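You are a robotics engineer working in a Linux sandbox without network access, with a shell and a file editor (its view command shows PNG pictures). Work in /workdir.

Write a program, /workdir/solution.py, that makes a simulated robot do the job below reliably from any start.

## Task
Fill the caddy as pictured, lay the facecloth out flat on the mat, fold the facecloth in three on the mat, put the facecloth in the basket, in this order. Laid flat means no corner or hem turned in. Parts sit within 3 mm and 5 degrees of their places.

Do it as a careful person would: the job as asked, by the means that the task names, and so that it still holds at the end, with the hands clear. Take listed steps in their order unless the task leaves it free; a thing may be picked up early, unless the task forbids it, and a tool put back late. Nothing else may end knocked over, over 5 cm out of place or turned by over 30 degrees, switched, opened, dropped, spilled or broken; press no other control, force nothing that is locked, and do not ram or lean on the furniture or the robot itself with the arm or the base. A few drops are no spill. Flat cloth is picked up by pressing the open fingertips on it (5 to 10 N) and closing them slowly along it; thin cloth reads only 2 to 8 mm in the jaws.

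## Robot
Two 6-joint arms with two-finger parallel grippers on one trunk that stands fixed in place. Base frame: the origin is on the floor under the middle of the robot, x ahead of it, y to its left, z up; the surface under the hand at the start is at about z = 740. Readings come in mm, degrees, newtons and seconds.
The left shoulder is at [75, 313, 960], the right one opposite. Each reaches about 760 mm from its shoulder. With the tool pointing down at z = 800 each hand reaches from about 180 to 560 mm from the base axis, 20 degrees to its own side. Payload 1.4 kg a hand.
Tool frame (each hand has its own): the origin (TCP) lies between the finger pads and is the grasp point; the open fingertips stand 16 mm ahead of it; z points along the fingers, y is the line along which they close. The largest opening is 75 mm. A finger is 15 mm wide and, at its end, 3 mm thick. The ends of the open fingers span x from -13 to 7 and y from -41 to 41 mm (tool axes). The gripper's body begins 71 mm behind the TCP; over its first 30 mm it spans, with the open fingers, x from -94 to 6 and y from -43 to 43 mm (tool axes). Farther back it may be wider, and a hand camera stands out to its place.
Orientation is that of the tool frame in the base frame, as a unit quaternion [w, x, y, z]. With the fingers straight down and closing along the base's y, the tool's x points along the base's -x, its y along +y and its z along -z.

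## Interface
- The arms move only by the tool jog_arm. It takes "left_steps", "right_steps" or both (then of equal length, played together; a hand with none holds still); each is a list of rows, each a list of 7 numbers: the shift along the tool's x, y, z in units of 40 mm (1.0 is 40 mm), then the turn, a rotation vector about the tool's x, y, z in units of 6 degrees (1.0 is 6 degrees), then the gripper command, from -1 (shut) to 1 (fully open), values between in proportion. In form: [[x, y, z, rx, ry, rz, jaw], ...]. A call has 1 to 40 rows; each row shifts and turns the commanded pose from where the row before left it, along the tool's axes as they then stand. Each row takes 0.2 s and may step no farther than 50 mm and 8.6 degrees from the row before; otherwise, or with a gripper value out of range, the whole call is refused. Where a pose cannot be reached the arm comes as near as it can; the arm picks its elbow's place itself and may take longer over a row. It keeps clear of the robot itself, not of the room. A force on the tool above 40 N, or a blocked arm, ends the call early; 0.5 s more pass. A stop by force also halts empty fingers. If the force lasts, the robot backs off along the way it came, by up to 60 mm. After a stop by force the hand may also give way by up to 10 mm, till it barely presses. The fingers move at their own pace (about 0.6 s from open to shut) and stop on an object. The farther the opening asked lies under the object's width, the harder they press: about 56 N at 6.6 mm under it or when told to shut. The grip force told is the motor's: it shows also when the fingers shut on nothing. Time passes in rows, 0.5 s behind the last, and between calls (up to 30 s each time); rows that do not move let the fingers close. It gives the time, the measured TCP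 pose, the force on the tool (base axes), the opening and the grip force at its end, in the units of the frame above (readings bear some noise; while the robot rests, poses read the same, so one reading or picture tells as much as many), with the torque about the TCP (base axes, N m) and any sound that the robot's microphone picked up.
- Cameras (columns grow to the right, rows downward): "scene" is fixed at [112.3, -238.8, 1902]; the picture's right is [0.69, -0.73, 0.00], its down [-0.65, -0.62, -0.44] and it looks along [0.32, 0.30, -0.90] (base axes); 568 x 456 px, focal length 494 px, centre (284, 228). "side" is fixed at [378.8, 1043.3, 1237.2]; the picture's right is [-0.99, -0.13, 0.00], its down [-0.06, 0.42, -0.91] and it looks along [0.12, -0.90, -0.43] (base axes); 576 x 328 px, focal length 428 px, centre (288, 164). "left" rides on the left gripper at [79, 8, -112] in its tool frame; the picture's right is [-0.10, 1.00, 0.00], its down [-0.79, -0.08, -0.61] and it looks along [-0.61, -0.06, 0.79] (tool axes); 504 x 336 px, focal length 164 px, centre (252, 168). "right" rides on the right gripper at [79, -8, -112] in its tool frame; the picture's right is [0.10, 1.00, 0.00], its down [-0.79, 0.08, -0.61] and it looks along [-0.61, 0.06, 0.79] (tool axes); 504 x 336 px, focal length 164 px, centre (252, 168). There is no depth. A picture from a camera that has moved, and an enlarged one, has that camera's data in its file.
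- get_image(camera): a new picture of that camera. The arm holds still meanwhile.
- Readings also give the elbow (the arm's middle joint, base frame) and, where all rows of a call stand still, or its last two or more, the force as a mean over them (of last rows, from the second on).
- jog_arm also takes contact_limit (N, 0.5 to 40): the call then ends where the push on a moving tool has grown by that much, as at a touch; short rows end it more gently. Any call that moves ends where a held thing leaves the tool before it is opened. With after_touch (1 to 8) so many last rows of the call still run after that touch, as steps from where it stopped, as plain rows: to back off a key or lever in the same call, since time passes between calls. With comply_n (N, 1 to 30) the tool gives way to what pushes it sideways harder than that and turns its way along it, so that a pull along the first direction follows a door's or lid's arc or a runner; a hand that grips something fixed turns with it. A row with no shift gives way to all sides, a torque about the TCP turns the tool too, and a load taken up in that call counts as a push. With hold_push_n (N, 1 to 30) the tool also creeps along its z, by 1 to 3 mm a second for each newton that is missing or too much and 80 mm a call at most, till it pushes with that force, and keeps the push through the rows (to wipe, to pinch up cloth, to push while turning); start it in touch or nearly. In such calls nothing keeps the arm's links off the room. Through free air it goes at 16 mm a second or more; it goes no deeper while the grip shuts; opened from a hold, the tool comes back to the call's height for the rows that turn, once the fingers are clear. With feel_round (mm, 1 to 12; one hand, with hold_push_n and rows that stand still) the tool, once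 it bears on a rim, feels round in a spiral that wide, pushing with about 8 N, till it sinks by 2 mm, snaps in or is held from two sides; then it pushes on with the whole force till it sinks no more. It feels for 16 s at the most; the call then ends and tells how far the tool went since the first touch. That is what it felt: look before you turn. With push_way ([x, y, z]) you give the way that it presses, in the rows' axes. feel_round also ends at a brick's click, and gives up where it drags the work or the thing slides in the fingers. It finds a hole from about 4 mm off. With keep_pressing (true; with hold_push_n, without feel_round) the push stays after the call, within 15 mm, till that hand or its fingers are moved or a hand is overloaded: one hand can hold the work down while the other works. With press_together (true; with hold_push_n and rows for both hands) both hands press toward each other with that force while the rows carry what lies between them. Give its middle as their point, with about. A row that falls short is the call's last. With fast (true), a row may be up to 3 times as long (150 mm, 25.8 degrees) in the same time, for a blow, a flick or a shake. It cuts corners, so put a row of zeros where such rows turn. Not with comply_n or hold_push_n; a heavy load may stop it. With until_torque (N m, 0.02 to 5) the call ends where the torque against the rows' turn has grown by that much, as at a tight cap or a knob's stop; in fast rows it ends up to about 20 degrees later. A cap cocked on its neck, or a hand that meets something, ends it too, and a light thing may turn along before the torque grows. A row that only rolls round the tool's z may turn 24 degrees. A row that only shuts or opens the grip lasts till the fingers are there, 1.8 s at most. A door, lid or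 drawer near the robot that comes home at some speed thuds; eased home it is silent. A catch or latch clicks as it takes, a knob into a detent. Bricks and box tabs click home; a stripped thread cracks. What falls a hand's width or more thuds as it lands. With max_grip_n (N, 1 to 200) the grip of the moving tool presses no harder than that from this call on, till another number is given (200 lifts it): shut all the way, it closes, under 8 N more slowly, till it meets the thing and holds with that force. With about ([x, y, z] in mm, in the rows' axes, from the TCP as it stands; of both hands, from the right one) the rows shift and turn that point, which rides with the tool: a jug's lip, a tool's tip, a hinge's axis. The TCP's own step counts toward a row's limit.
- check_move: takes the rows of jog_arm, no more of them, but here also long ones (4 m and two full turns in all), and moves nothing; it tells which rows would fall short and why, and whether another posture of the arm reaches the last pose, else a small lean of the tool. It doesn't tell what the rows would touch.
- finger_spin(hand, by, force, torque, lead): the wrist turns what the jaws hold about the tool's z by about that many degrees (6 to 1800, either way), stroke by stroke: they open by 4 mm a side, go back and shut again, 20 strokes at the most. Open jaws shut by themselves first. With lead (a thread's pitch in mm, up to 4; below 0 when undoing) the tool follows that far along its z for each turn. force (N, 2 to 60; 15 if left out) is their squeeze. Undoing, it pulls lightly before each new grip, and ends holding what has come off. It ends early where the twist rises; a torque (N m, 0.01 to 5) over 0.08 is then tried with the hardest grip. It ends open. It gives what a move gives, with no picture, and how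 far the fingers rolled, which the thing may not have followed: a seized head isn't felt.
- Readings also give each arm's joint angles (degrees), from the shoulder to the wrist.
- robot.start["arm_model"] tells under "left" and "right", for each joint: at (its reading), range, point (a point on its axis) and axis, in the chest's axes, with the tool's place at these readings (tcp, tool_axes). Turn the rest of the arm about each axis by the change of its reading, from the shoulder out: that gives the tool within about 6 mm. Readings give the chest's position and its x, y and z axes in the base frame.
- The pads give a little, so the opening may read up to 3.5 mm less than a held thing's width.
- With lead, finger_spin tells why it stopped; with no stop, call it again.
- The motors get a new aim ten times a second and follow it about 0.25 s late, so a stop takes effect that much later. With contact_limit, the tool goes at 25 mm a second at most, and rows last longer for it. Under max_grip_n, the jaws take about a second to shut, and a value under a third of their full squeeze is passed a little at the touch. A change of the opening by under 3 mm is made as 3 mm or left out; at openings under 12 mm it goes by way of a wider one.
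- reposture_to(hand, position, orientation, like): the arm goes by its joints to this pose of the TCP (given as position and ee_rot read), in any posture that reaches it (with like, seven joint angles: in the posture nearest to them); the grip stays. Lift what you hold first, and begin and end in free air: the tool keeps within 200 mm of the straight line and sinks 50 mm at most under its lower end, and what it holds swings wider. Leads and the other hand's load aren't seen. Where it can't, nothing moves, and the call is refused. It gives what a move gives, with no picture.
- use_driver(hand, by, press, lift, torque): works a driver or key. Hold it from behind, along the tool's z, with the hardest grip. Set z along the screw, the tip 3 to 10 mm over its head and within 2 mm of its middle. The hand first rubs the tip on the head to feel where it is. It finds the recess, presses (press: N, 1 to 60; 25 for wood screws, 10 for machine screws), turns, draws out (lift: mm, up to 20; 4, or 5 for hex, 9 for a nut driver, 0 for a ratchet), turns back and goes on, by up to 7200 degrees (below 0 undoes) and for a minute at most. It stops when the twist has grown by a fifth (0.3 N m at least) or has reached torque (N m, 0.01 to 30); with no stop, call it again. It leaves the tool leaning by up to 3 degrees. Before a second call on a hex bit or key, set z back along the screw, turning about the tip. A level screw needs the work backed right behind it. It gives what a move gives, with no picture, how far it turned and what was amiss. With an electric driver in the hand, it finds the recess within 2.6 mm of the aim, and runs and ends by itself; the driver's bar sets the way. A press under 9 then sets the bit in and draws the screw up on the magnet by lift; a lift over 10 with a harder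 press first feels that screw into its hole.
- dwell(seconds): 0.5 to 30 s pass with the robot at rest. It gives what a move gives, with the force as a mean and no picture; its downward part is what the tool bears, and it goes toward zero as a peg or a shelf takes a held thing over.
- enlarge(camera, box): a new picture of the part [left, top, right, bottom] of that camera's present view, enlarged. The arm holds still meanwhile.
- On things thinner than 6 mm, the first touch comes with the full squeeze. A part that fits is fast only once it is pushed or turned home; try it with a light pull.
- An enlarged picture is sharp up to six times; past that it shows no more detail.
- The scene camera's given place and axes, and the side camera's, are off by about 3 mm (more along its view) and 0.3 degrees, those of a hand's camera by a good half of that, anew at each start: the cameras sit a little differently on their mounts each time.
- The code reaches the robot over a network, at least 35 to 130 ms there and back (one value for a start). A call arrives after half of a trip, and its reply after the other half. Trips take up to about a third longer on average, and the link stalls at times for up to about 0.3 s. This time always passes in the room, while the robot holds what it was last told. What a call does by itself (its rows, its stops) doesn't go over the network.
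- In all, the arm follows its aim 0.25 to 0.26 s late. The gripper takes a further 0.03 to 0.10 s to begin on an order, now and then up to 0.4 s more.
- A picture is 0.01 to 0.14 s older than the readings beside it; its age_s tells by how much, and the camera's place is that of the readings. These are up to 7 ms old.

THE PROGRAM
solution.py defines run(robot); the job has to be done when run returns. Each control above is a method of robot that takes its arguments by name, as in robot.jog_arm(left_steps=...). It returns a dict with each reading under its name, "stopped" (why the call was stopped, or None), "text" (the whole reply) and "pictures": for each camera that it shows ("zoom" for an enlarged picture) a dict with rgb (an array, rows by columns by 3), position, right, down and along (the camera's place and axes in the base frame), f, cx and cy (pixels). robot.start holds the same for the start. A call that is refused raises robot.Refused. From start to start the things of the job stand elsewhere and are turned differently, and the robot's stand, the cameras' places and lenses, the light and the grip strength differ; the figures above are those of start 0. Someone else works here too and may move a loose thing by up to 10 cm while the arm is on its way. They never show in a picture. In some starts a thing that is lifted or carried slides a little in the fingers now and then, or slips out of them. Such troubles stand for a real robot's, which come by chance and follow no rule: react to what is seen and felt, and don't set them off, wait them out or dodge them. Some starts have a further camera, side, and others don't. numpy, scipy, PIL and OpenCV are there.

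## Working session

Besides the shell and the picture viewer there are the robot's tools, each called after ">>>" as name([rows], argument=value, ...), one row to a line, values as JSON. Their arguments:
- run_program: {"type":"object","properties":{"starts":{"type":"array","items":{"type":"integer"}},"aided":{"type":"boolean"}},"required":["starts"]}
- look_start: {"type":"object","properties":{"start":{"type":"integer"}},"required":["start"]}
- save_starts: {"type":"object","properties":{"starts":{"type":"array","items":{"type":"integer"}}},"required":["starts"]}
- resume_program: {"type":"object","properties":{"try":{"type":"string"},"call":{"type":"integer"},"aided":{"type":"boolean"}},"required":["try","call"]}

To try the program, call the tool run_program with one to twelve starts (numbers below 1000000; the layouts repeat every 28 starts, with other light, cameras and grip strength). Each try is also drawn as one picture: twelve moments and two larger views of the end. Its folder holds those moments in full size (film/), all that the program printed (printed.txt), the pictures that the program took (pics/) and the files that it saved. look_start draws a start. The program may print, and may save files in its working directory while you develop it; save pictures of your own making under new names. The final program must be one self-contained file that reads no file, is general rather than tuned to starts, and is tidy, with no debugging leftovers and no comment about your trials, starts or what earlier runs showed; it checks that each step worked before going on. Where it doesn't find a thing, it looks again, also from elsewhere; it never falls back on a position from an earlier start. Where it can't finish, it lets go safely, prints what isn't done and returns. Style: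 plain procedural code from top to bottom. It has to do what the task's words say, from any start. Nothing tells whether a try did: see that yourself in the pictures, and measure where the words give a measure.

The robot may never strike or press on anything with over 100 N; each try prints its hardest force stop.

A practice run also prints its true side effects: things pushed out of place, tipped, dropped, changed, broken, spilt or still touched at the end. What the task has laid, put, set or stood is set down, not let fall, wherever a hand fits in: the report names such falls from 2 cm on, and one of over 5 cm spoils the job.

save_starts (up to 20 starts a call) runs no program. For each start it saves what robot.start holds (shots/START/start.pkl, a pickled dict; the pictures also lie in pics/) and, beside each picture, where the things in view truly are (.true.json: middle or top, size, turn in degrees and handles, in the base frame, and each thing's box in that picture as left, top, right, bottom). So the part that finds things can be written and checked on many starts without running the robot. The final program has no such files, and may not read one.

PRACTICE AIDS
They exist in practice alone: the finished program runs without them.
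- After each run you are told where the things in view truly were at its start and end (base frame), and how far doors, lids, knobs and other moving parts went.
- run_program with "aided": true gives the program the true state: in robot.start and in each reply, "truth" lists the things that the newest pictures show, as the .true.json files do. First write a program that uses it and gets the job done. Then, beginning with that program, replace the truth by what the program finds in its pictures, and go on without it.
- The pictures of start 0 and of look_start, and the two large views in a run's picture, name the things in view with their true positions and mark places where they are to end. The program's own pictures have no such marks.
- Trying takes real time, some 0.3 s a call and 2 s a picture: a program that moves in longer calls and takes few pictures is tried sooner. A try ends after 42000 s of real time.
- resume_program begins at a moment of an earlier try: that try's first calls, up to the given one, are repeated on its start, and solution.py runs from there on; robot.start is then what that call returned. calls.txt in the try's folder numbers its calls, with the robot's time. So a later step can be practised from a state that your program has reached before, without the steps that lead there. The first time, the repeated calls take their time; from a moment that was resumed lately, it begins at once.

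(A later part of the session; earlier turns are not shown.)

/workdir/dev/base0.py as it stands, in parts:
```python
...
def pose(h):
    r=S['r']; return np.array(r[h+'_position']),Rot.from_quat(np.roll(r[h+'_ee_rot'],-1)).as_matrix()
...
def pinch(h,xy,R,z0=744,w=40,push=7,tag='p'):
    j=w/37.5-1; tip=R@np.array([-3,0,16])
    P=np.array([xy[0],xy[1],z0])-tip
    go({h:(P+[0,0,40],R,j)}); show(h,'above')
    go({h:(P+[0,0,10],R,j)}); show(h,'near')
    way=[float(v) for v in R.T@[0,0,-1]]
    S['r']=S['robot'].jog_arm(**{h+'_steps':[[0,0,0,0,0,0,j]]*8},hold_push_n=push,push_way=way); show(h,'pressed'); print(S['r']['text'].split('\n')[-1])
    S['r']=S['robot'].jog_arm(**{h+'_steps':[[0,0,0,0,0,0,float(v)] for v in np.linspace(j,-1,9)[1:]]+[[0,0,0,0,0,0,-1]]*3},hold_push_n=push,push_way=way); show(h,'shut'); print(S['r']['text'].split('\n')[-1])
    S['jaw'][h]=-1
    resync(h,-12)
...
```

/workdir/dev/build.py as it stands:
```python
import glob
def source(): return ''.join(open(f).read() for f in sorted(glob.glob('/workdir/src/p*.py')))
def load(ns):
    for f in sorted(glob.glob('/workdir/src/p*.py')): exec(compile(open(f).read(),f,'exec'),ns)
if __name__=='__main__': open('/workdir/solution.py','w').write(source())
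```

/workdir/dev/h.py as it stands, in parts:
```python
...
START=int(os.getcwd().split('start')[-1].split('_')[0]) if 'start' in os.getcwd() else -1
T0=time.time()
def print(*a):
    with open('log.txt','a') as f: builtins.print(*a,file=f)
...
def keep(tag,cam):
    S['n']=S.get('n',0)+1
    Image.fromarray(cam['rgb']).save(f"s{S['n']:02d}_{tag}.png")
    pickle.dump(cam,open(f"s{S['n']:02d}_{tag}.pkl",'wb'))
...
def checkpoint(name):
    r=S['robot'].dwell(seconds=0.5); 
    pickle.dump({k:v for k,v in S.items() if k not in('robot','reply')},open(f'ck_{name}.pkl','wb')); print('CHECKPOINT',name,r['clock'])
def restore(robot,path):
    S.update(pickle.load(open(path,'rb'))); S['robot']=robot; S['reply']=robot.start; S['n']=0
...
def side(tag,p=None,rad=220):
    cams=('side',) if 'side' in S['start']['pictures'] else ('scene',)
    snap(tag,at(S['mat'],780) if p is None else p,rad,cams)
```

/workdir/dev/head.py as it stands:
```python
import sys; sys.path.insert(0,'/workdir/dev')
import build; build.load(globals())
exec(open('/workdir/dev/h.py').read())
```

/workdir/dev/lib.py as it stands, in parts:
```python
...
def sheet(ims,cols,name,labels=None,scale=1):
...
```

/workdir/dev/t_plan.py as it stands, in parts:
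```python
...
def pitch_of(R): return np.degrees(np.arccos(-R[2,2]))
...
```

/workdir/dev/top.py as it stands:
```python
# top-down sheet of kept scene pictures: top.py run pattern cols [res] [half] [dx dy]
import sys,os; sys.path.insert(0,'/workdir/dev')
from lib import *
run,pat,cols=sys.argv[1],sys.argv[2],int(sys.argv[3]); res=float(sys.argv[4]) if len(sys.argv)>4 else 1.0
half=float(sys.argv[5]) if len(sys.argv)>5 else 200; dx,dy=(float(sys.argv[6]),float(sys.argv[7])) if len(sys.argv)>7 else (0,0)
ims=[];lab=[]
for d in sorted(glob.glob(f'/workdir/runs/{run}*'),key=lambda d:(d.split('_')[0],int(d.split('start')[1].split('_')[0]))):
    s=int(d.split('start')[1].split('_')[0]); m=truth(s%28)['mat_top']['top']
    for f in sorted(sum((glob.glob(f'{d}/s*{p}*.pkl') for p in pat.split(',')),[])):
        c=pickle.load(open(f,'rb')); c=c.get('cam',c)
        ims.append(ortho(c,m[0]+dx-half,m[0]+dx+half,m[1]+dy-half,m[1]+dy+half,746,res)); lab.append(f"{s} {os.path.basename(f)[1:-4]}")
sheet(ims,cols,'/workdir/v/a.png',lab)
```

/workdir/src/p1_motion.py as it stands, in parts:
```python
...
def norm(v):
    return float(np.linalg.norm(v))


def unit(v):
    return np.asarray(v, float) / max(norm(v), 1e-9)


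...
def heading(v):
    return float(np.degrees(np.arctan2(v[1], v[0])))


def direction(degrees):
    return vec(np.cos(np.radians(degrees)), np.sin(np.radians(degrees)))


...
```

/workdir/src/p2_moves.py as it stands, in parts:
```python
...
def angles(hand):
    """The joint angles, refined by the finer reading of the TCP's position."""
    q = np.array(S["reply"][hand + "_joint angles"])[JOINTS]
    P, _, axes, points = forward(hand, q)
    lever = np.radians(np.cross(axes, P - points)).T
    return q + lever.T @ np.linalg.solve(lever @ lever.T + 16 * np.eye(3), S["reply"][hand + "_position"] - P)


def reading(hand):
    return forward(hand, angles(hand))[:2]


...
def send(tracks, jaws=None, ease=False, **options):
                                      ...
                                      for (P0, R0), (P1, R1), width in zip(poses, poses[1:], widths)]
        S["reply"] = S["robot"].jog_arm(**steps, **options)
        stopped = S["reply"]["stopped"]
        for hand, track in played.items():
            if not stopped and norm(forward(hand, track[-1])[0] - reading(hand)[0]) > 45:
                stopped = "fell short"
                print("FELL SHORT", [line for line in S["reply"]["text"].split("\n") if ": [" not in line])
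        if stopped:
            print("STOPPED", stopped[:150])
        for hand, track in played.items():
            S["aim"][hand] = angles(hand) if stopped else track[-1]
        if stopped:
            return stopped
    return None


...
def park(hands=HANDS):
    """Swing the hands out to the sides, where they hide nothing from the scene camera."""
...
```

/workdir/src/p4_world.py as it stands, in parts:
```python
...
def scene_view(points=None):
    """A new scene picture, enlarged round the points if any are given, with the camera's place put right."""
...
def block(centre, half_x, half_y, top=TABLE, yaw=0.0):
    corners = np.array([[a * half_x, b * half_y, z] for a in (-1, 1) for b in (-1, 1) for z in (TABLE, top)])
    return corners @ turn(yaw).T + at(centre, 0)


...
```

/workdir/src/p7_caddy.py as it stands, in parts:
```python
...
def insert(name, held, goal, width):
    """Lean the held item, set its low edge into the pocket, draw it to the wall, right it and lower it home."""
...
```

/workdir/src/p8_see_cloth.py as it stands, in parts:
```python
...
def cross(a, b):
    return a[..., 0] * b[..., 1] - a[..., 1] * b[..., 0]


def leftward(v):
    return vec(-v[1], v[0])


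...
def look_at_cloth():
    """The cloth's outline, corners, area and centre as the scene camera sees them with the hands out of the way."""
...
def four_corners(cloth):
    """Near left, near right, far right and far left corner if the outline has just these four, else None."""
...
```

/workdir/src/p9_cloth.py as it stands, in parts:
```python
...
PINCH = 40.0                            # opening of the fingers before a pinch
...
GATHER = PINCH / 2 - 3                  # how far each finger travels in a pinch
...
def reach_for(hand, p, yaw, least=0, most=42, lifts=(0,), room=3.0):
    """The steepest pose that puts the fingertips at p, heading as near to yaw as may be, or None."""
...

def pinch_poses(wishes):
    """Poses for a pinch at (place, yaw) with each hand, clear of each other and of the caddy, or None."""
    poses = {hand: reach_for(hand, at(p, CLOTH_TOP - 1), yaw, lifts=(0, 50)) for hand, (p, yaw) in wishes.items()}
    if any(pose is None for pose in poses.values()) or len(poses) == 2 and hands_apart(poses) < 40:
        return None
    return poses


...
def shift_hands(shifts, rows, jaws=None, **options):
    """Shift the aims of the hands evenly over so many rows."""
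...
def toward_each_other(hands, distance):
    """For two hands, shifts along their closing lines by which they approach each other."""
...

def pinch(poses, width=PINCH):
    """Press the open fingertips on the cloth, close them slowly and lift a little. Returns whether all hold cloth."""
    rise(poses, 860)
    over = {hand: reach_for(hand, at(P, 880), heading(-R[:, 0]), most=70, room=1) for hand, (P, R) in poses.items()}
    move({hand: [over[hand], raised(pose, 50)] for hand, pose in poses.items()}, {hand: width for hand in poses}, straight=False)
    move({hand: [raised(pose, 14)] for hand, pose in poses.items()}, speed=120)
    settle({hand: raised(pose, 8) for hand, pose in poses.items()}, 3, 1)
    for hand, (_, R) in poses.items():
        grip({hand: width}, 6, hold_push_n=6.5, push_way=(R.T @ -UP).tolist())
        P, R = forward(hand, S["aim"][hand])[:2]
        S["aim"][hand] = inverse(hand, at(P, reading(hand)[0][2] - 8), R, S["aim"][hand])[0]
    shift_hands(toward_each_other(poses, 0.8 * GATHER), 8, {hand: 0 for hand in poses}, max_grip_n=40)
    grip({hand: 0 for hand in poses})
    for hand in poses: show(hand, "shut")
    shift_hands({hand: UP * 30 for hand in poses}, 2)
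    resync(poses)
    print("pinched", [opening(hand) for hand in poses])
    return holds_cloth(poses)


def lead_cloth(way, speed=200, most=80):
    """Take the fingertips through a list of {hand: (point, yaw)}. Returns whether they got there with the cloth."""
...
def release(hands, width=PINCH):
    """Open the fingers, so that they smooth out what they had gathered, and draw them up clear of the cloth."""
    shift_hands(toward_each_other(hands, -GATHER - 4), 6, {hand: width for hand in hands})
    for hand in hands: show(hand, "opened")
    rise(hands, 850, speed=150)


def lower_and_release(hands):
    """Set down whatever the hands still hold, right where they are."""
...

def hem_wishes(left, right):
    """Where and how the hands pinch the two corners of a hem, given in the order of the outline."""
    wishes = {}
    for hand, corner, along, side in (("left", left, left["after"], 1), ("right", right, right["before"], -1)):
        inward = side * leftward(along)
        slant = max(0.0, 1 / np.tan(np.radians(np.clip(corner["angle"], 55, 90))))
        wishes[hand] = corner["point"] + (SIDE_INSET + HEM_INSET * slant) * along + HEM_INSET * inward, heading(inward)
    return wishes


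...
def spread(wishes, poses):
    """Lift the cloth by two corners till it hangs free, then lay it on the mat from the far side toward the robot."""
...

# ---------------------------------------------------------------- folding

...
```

```bash
cd /workdir; python3 dev/top.py 014 cloth 8 1.9 215; for s in 0 3 4 5 14 19; do echo == $s; grep -E "^(ACTION|LOOK|flat\?|FLAT|STOP|FELL|UNREA|NO FOLD|fold[12]|pinched|end)" runs/014_start$s/log.txt | sed -E 's/\(\[\[.*\]\], /(/' | cut -c1-150 | tr '\n' '|' | sed 's/|LOOK/\nLOOK/g'; echo; done
```

```text
== 0
LOOK 1 38 0.359 (0.37, 803.0)|ACTION drag 38.2|pinched [0.0]
LOOK 2 66 0.365 (0.38, 802.0)|flat? 0.365 [(243, 39), (157, 37), (126, 5), (105, 20)] [(81, 3), (128, 1), (128, 7), (106, 4)] 300 -28|ACTION drag 65.8|pinched [3.3]|STOPPED stopped in row 16 (right hand): the held thing left the tool; the commanded pose is now the measured one
LOOK 3 100 0.521 (0.52, 788.0)|flat? 0.521 [(217, 11), (62, 1), (321, 13), (276, 13)] [(93, 1), (102, 1), (110, 4), (56, 7)] 51 45|ACTION spread 100.5|pinched [4.7, 4.1]
LOOK 4 135 0.956 (0.96, 764.0)|flat? 0.956 [(264, 5), (286, 4), (286, 10), (275, 11)] [(101, 6), (83, 4), (89, 3), (93, 1)] -11 0|ACTION spread 134.8|pinched [4.2, 3.8]
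LOOK 5 169 0.962 (0.97, 759.0)|flat? 0.962 [(282, 8), (283, 6), (286, 11), (270, 7)] [(88, 5), (89, 3), (92, 2), (93, 1)] -18 -2|FLAT True|pinched [4.1, 3.9]|fold1 True
LOOK 7 198 0.59 (0.6, 773.0)|pinched [4.0, 3.7]|fold2 True
LOOK 9 229 0.289 (0.29, 788.0)|pinched [10.8]|end 262.9 2136.2530856132507|
== 3
LOOK 1 37 0.276 (0.29, 802.0)|flat? 0.276 [(263, 48), (118, 11), (91, 14), (116, 10)] [(89, 2), (87, 3), (121, 2), (118, 2)] 320 21|ACTION drag 37.0|STOPPED stopped in row 2 (right hand): the held thing left the tool; the commanded pose is now the measured one|pinched [0.0]
LOOK 2 64 0.285 (0.3, 799.0)|flat? 0.285 [(266, 47), (121, 12), (93, 14), (123, 9)] [(81, 2), (88, 2), (121, 5), (119, 3)] 317 20|ACTION spread 63.7|pinched [0.0, 4.2]
LOOK 3 98 0.285 (0.3, 800.0)|flat? 0.285 [(243, 31), (129, 23), (96, 14), (135, 9)] [(79, 3), (87, 6), (116, 5), (121, 3)] 302 15|ACTION spread 97.9|pinched [3.2, 6.7]
LOOK 4 137 0.791 (0.8, 782.0)|flat? 0.791 [(269, 4), (239, 9), (233, 15), (275, 12)] [(94, 1), (92, 3), (92, 3), (96, 1)] -10 3|ACTION spread 137.4|pinched [3.8, 4.2]
LOOK 5 171 0.984 (1.0, 759.0)|flat? 0.984 [(278, 3), (282, 3), (286, 6), (288, 3)] [(86, 3), (95, 1), (90, 3), (93, 2)] -15 -1|FLAT True|pinched [4.2, 3.8]|fold1 True
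LOOK 7 200 0.567 (0.59, 779.0)|pinched [3.8, 3.8]|fold2 True
LOOK 9 230 0.251 (0.26, 799.0)|pinched [8.3]|end 266.6 2261.2464730739594|
== 4
LOOK 1 38 0.22 (0.23, 806.0)|flat? 0.22 [(229, 65), (46, 4), (109, 8), (105, 20)] [(73, 6), (116, 3), (130, 7), (110, 3)] 288 30|ACTION drag 38.1|pinched [3.8]
LOOK 2 67 0.399 (0.41, 792.0)|flat? 0.399 [(281, 16), (141, 22), (60, 3), (310, 19)] [(37, 26), (91, 2), (96, 3), (118, 5)] -4 -35|ACTION spread 67.2|pinched [4.6, 3.8]
LOOK 3 100 0.834 (0.85, 772.0)|flat? 0.834 [(283, 15), (284, 4), (238, 9), (255, 27)] [(61, 10), (81, 4), (91, 3), (97, 1)] -8 1|ACTION spread 100.3|pinched [4.6, 3.8]
LOOK 4 133 0.845 (0.85, 766.0)|flat? 0.845 [(281, 17), (285, 2), (245, 8), (256, 28)] [(63, 10), (81, 4), (93, 2), (91, 2)] -14 -1|ACTION spread 132.9|pinched [4.6, 3.8]
LOOK 5 165 0.854 (0.87, 765.0)|flat? 0.854 [(283, 17), (285, 2), (245, 8), (259, 27)] [(61, 11), (85, 4), (92, 3), (93, 1)] -15 -2|FLAT False
LOOK 6 165 0.854 (0.87, 765.0)|pinched [4.6, 3.8]|fold1 True
LOOK 8 195 0.491 (0.49, 788.0)|pinched [4.2, 3.8]|fold2 True
LOOK 10 225 0.276 (0.29, 792.0)|pinched [5.3]|end 256.0 2177.012751340866|
== 5
LOOK 1 36 0.247 (0.25, 800.0)|ACTION drag 36.4|pinched [7.0]
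LOOK 2 66 0.43 (0.43, 791.0)|flat? 0.43 [(215, 14), (69, 3), (306, 6), (247, 14)] [(92, 2), (92, 3), (105, 3), (33, 32)] 7 33|ACTION drag 66.4|pinched [6.7]
LOOK 3 95 0.428 (0.43, 791.0)|flat? 0.428 [(214, 14), (70, 3), (312, 11), (239, 13)] [(91, 2), (91, 3), (106, 3), (24, 58)] 7 33|ACTION drag 95.2|pinched [6.7]
LOOK 4 129 0.42 (0.43, 791.0)|flat? 0.42 [(219, 13), (70, 3), (312, 17), (222, 24)] [(91, 1), (90, 3), (108, 3), (32, 40)] 1 31|ACTION spread 129.0|pinched [3.6, 5.5]
LOOK 5 164 0.712 (0.72, 780.0)|flat? 0.712 [(277, 5), (173, 10), (236, 9), (270, 9)] [(88, 2), (86, 4), (123, 4), (82, 5)] -12 0|FLAT False
LOOK 6 164 0.712 (0.72, 780.0)|pinched [3.8, 4.0]|fold1 True
LOOK 8 196 0.442 (0.46, 784.0)|
== 14
LOOK 1 37 0.268 (0.27, 806.0)|flat? 0.268 [(248, 91), (55, 4), (124, 4), (104, 23)] [(61, 7), (98, 4), (117, 7), (120, 2)] 328 7|ACTION drag 37.0|pinched [5.7]
LOOK 2 66 0.512 (0.51, 786.0)|flat? 0.512 [(209, 7), (59, 3), (324, 20), (276, 7)] [(92, 1), (132, 2), (101, 4), (50, 10)] 28 45|ACTION spread 65.5|pinched [4.2, 4.0]
LOOK 3 100 0.872 (0.87, 777.0)|flat? 0.872 [(285, 15), (283, 4), (234, 4), (276, 21)] [(65, 9), (96, 2), (88, 3), (96, 3)] -6 0|ACTION spread 99.8|pinched [4.0, 4.2]
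LOOK 4 133 0.973 (0.98, 760.0)|flat? 0.973 [(287, 5), (279, 5), (284, 10), (275, 5)] [(89, 3), (88, 4), (90, 2), (99, 1)] -15 1|FLAT True|pinched [4.0, 3.8]|fold1 True
LOOK 6 162 0.586 (0.6, 772.0)|pinched [3.6, 3.8]|fold2 True
LOOK 8 192 0.248 (0.26, 787.0)|pinched [7.8]|end 225.0 1820.0751564502716|
== 19
LOOK 1 38 0.337 (0.34, 801.0)|flat? 0.337 [(250, 35), (176, 15), (123, 5), (96, 21)] [(68, 4), (90, 1), (99, 6), (129, 1)] 318 -25|ACTION drag 37.7|pinched [6.8]|STOPPED stopped in row 16 (right hand): the arm was blocked; the commanded pose is now the measured one
LOOK 2 68 0.451 (0.46, 793.0)|flat? 0.451 [(209, 18), (64, 4), (310, 5), (263, 9)] [(94, 1), (91, 4), (100, 4), (40, 17)] 26 41|ACTION drag 68.0|pinched [5.3]
LOOK 3 102 0.452 (0.46, 794.0)|flat? 0.452 [(208, 18), (64, 3), (315, 15), (252, 10)] [(93, 1), (91, 4), (100, 4), (39, 21)] 26 41|ACTION drag 102.3|pinched [6.5]
LOOK 4 131 0.443 (0.45, 794.0)|flat? 0.443 [(207, 18), (65, 3), (311, 13), (251, 9)] [(93, 1), (90, 4), (100, 5), (21, 51)] 23 41|ACTION drag 131.1|pinched [5.7]
LOOK 5 166 0.444 (0.45, 794.0)|flat? 0.444 [(215, 17), (64, 3), (315, 25), (228, 21)] [(93, 1), (87, 5), (101, 4), (26, 53)] 13 38|FLAT False
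LOOK 6 166 0.444 (0.45, 794.0)|pinched [4.2, 6.1]|fold1 True
LOOK 8 200 0.323 (0.33, 786.0)|NO FOLD POSES {'left': (array([ 537.8, -143.5]), -88.27458231323436), 'right': (array([ 523.9, -148.6]), -80.90148889192244)}|fold2 False
LOOK 9 200 0.323 (0.33, 786.0)|pinched [11.0]|STOPPED stopped in row 6 (right hand): the arm was blocked; the commanded pose is now the measured one|end 238.8 1683.0086460113525|
```

View /workdir/v/a.png

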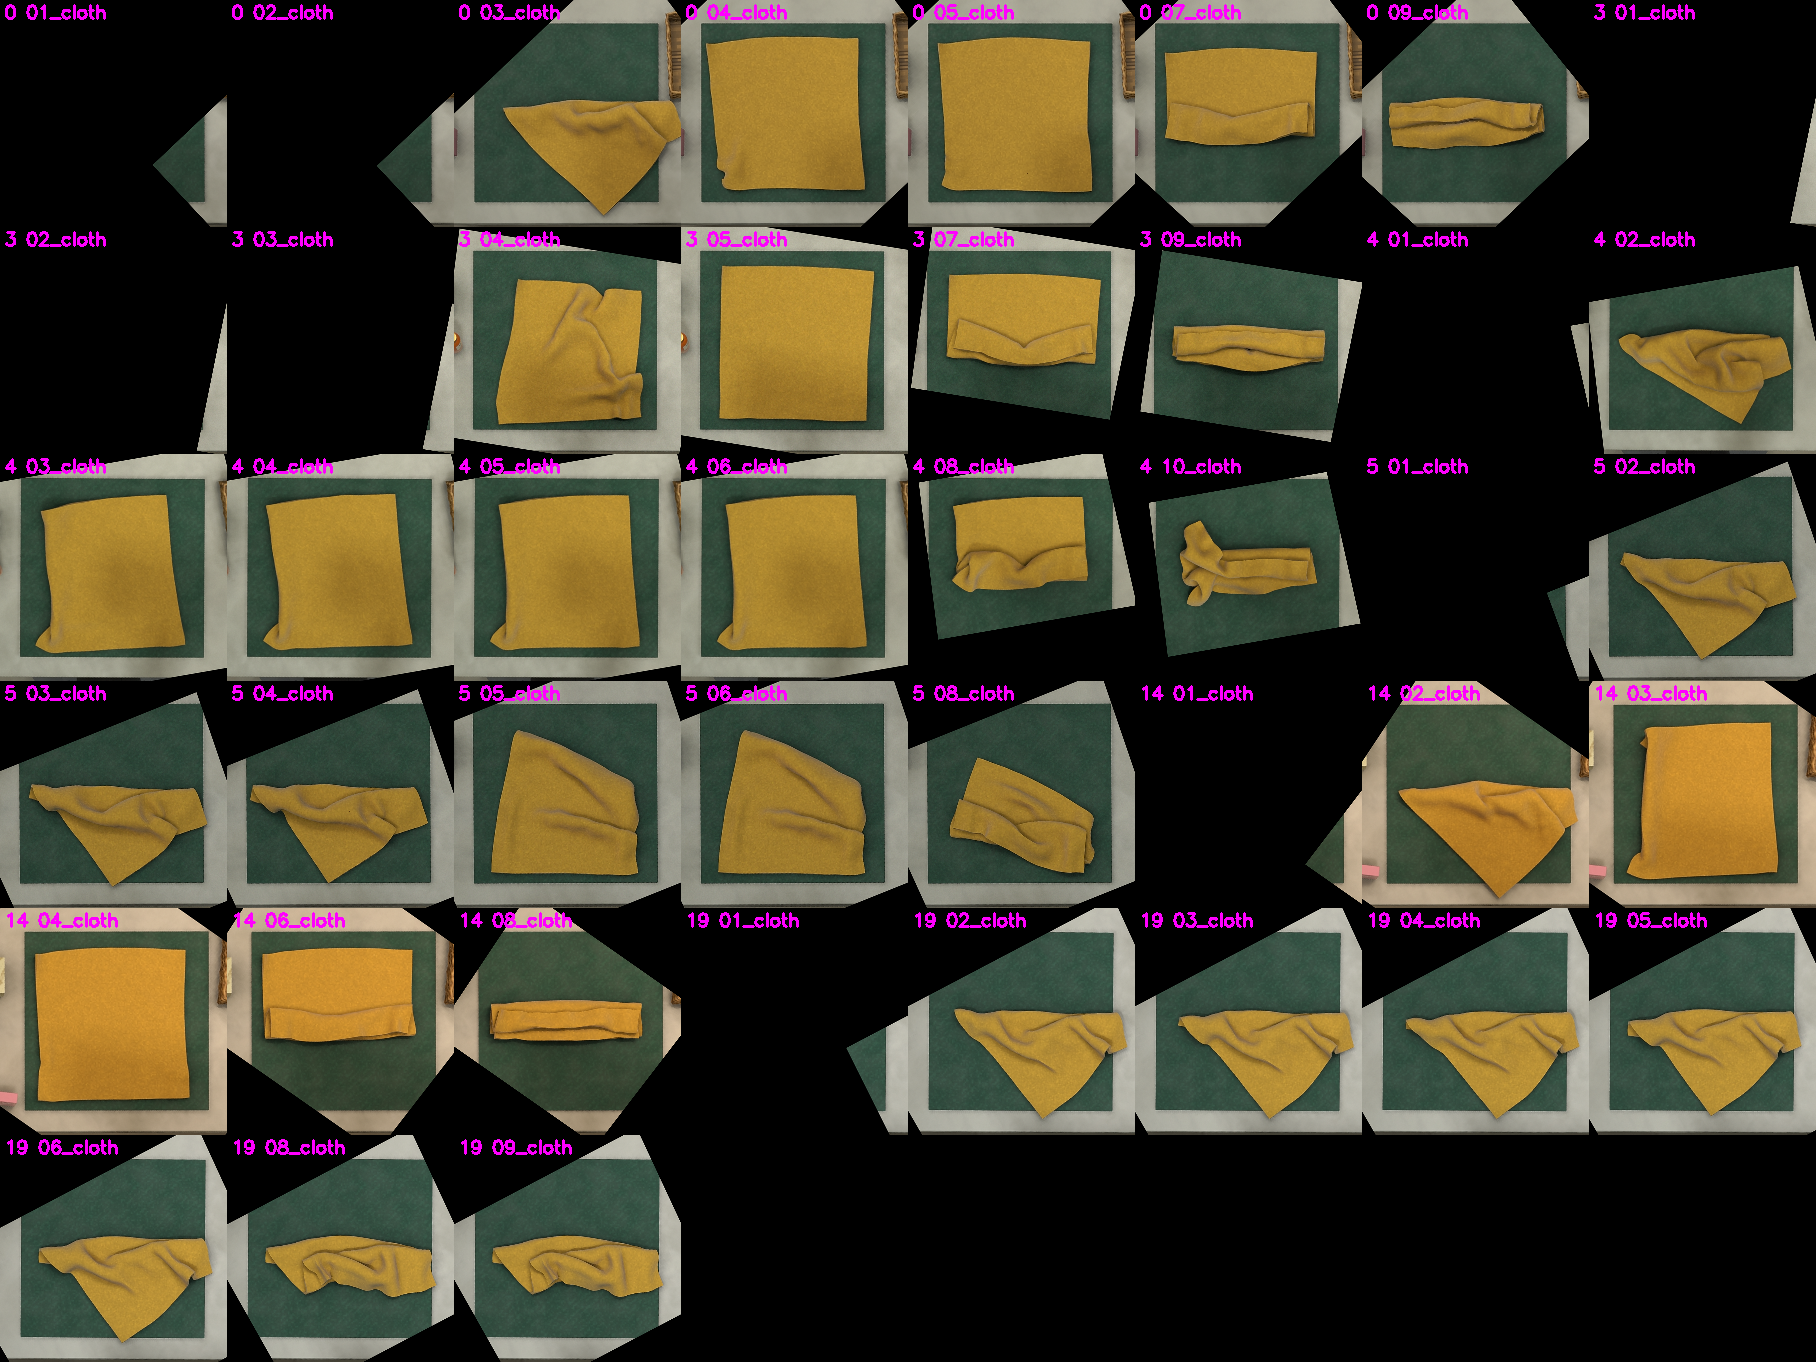

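```bash
cd /workdir; python3 - <<'E'
import sys; sys.path.insert(0,'dev')
from lib import *
fs=['014_start14/s05_folding','014_start14/s07_folding','014_start14/s09_carry','014_start3/s06_folding','014_start3/s08_folding','014_start3/s10_carry','014_start14/s06_cloth','014_start14/s08_cloth','014_start14/s10_basket','014_start3/s07_cloth','014_start0/s10_carry','014_start4/s11_carry']
sheet([np.array(Image.open(f'runs/{f}.png').convert('RGB')) for f in fs],3,'v/a.png',[f[9:] for f in fs],0.85)
E
grep -E "^(folding|opened|LOOK [5-8])" runs/014_start14/log.txt | tail -9 | sed -E 's/lag \[[^]]*\]//' | cut -c1-170
```

```text
folding [[592, 114, 760], [601, -168, 750], [441, -134, 762], [433, 73, 762]] 0.59 788.0
opened left 156.0 P [456.   70.4 769.7]  F [2.9, -4.3, 1.8] w 39.9 0.0 
opened right 156.0 P [ 464.  -142.8  772.4]  F [-1.9, 1.9, 3.3] w 39.5 0.1 
LOOK 6 162 0.586 ([[592, 114, 760], [602, -168, 750], [440, -155, 765], [433, 102, 767]], 0.6, 772.0)
folding [[488, 79, 776], [485, -144, 766], [434, -161, 763], [438, 103, 770]] 0.26 784.0
opened left 186.1 P [477.4  58.4 777.4]  F [1.3, -3.2, 4.3] w 39.9 0.0 
opened right 186.1 P [ 477.1 -142.1  777.8]  F [4.2, 3.1, 5.2] w 39.7 0.0 
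LOOK 8 192 0.248 ([[482, 99, 787], [483, -162, 774], [433, -164, 760], [432, 107, 768]], 0.26, 787.0)
opened right 219.8 P [ 563.3 -474.4  778. ]  F [-1.71, 1.06, 1.66] w 55.0 0.1 
```

View /workdir/v/a.png

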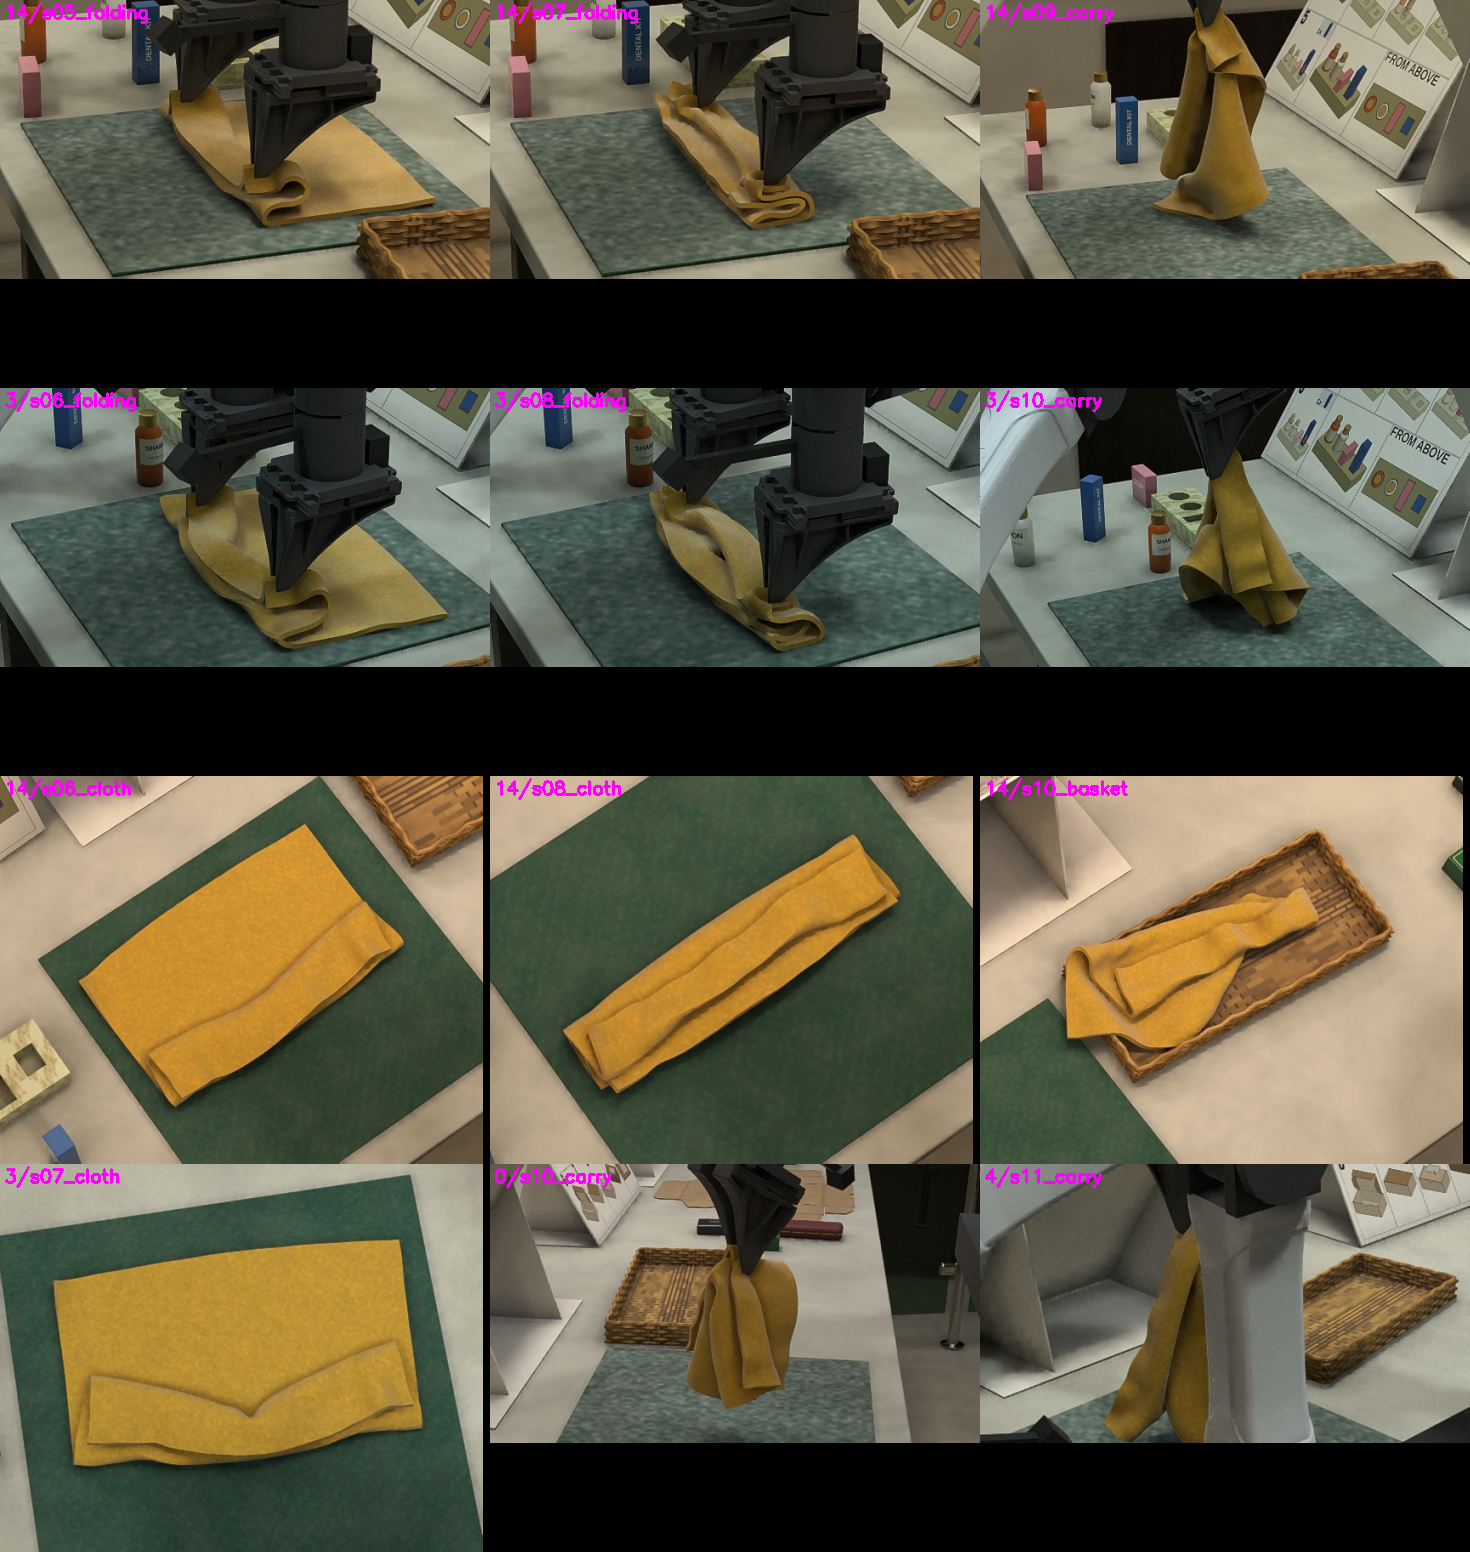

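```bash
cd /workdir
for s in 0 3 14; do t=$(grep "CHECKPOINT flat" runs/014_start$s/log.txt | cut -d' ' -f3); echo $s $t $(grep " $t s" runs/014_start$s/calls.txt); done
python3 - <<'E'
p='/workdir/src/p9_cloth.py'; s=open(p).read()
a=s.index('# ---------------------------------------------------------------- folding')
s=s[:a]+'''# ---------------------------------------------------------------- folding, and into the basket

def fold_in_three(cloth):
    """Carry the near hem out over the far one and back, so that the cloth lies in three layers on its far third."""
    near_left, near_right, far_right, far_left = four_corners(cloth)
    wishes = hem_wishes(near_left, near_right)
    sides = {"left": far_left["point"] - near_left["point"], "right": far_right["point"] - near_right["point"]}
    across = unit(leftward(far_right["point"] - far_left["point"]))
    middle_far = (far_left["point"] + far_right["point"]) / 2
    half = norm(wishes["left"][0] - wishes["right"][0]) / 2 - GATHER + V["stretch"]
    centre = (wishes["left"][0] + wishes["right"][0]) / 2

    def stage(short, height):
        middle = middle_far - short * across
        return {hand: (at(middle + SIDE[hand] * half * leftward(across), CLOTH_TOP + height), heading(across)) for hand in HANDS}

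    way = [stage(*where) for where in V["way"]]
    ends = [reach_for(hand, *way[-1][hand]) for hand in HANDS]
    poses = pinch_poses(wishes, min(24, max(pitch_of(pose) for pose in ends)))
    if poses is not None and pinch(poses) and lead_cloth(way[:2], 130):
        side("peak", at(middle_far - 80 * across, 800), 180)
        lead_cloth(way[2:3], 110)
        side("turn", at(middle_far - 80 * across, 800), 180)
        lead_cloth(way[3:], 110)
        release(HANDS)
        return True
    lower_and_release(HANDS)
    return False


def strip_of(cloth):
    """Middle, direction (to the left), length and width of the least rectangle round the cloth."""
    centre, (a, b), angle = cv2.minAreaRect(cloth["outline"].astype(np.float32))
    along = direction(angle if a > b else angle + 90)
    return vec(*centre), along * np.sign(along[1]), max(a, b), min(a, b)


def into_basket(cloth):
    """Grip all three layers at the strip's right end and draw it lengthwise over the rim into the basket."""
    centre, along, length, _ = strip_of(cloth)
    middle = cloth["outline"][np.abs(cross(along, cloth["outline"] - centre)) < 12]
    end = centre + along * ((middle - centre) @ along).min()
    width, outside = V["width"], V["outside"]
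    p, yaw = end + (width / 2 - outside) * along, heading(along) - 90
    P, R = reach_for("right", at(p, CLOTH_TOP + 2), yaw, lifts=(0, 50))
    tips = P + R @ TIP
    R = rot(np.radians(V["roll"]) * at(-leftward(along), 0)) @ R
    if not pinch({"right": (tips - R @ TIP, R)}, width, {"right": at(along, 0) * V["shift"] * width / 2}, V["push"]):
        release(["right"])
        return False
    side("gripped", at(p, 780), 120)
    basket, axis = S["basket"][:2], direction(S["basket"][2] + 90)
    held = p + along * V["shift"] * width / 2
    stop = basket - axis * (length / 2 - norm(held - end) + 10)
    rim = basket + axis * BASKET_SIZE[1] / 2
    lead_cloth([{"right": (at(held - 25 * along, 800), yaw)}, {"right": (at(rim - 10 * axis, V["high"]), S["basket"][2])},
                {"right": (at(basket, V["high"]), S["basket"][2])}], 120)
    side("drag", at(rim, 780), 230)
    lead_cloth([{"right": (at(stop + 20 * axis, 785), S["basket"][2])}, {"right": (at(stop, 754), S["basket"][2])}], 120)
    release(["right"], 45)
    return True
'''
s=s.replace('def pinch_poses(wishes):','def pinch_poses(wishes, least=0):').replace('yaw, lifts=(0, 50)) for hand, (p, yaw) in wishes','yaw, int(least), lifts=(0, 50)) for hand, (p, yaw) in wishes')
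s=s.replace('def pinch(poses, width=PINCH):','def pinch(poses, width=PINCH, shifts=None, push=6.5):').replace('hold_push_n=6.5','hold_push_n=push')
s=s.replace('shift_hands(toward_each_other(poses, 0.8 * GATHER), 8,','shift_hands(shifts or toward_each_other(poses, 0.8 * GATHER), int(width / 5),')
s=s.replace('''def hem_wishes(''','''def pitch_of(pose):
    return float(np.degrees(np.arccos(np.clip(-pose[1][2, 2], -1, 1))))


def hem_wishes(''')
open(p,'w').write(s)
p='/workdir/src/p2_moves.py'; s=open(p).read()
s=s.replace('''print("STOPPED", stopped[:150])''','''print("STOPPED", stopped[:150], count, {h: (reading(h)[0], angles(h), S["reply"][h + "_wrist_force"], np.array(t)[-12::3].round().tolist()) for h, t in played.items()})''')
open(p,'w').write(s)
E
cat dev/head.py - > solution.py <<'E'
W=lambda hp,sp,st,ht,se=83:[(255,22),(290-sp,hp),(st,ht),(se-12,30),(se,10)]
VAR={14:dict(stretch=7,way=W(140,160,35,70),width=55,outside=6,roll=7,shift=0.9,push=9,high=815),
     3:dict(stretch=10,way=W(125,150,45,62),width=55,outside=-8,roll=0,shift=0.0,push=10,high=815),
     0:dict(stretch=4,way=W(155,170,28,75),width=70,outside=8,roll=5,shift=0.9,push=9,high=830)}
V=VAR[START]
def run(robot):
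    restore(robot,f'/workdir/runs/014_start{START}/ck_flat.pkl')
    cloth=look_at_cloth()
    print('fold',fold_in_three(cloth)); cloth=look_at_cloth(); print('strip',strip_of(cloth)); side('folded',at(cloth['centre'],760),170)
    checkpoint('folded')
    print('basket',into_basket(cloth)); park()
    keep('basket',scene_view(block(S['basket'],130,220)))
    print('end',S['reply']['clock'],time.time()-T0)
E
```

```text
0 171.1 97 171.1 s dwell
3 173.2 101 173.2 s dwell
14 135.4 82 135.4 s dwell
```

```bash
cd /workdir; ls; wc -l src/*.py; cat solution.py
```

```text
dev
pics
runs
shots
solution.py
src
start0
v
  119 src/p1_motion.py
  214 src/p2_moves.py
  141 src/p3_vision.py
  215 src/p4_world.py
  169 src/p5_items.py
  121 src/p6_plan.py
  258 src/p7_caddy.py
  125 src/p8_see_cloth.py
  285 src/p9_cloth.py
 1647 total
import sys; sys.path.insert(0,'/workdir/dev')
import build; build.load(globals())
exec(open('/workdir/dev/h.py').read())
W=lambda hp,sp,st,ht,se=83:[(255,22),(290-sp,hp),(st,ht),(se-12,30),(se,10)]
VAR={14:dict(stretch=7,way=W(140,160,35,70),width=55,outside=6,roll=7,shift=0.9,push=9,high=815),
     3:dict(stretch=10,way=W(125,150,45,62),width=55,outside=-8,roll=0,shift=0.0,push=10,high=815),
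     0:dict(stretch=4,way=W(155,170,28,75),width=70,outside=8,roll=5,shift=0.9,push=9,high=830)}
V=VAR[START]
def run(robot):
    restore(robot,f'/workdir/runs/014_start{START}/ck_flat.pkl')
    cloth=look_at_cloth()
    print('fold',fold_in_three(cloth)); cloth=look_at_cloth(); print('strip',strip_of(cloth)); side('folded',at(cloth['centre'],760),170)
    checkpoint('folded')
    print('basket',into_basket(cloth)); park()
    keep('basket',scene_view(block(S['basket'],130,220)))
    print('end',S['reply']['clock'],time.time()-T0)
```

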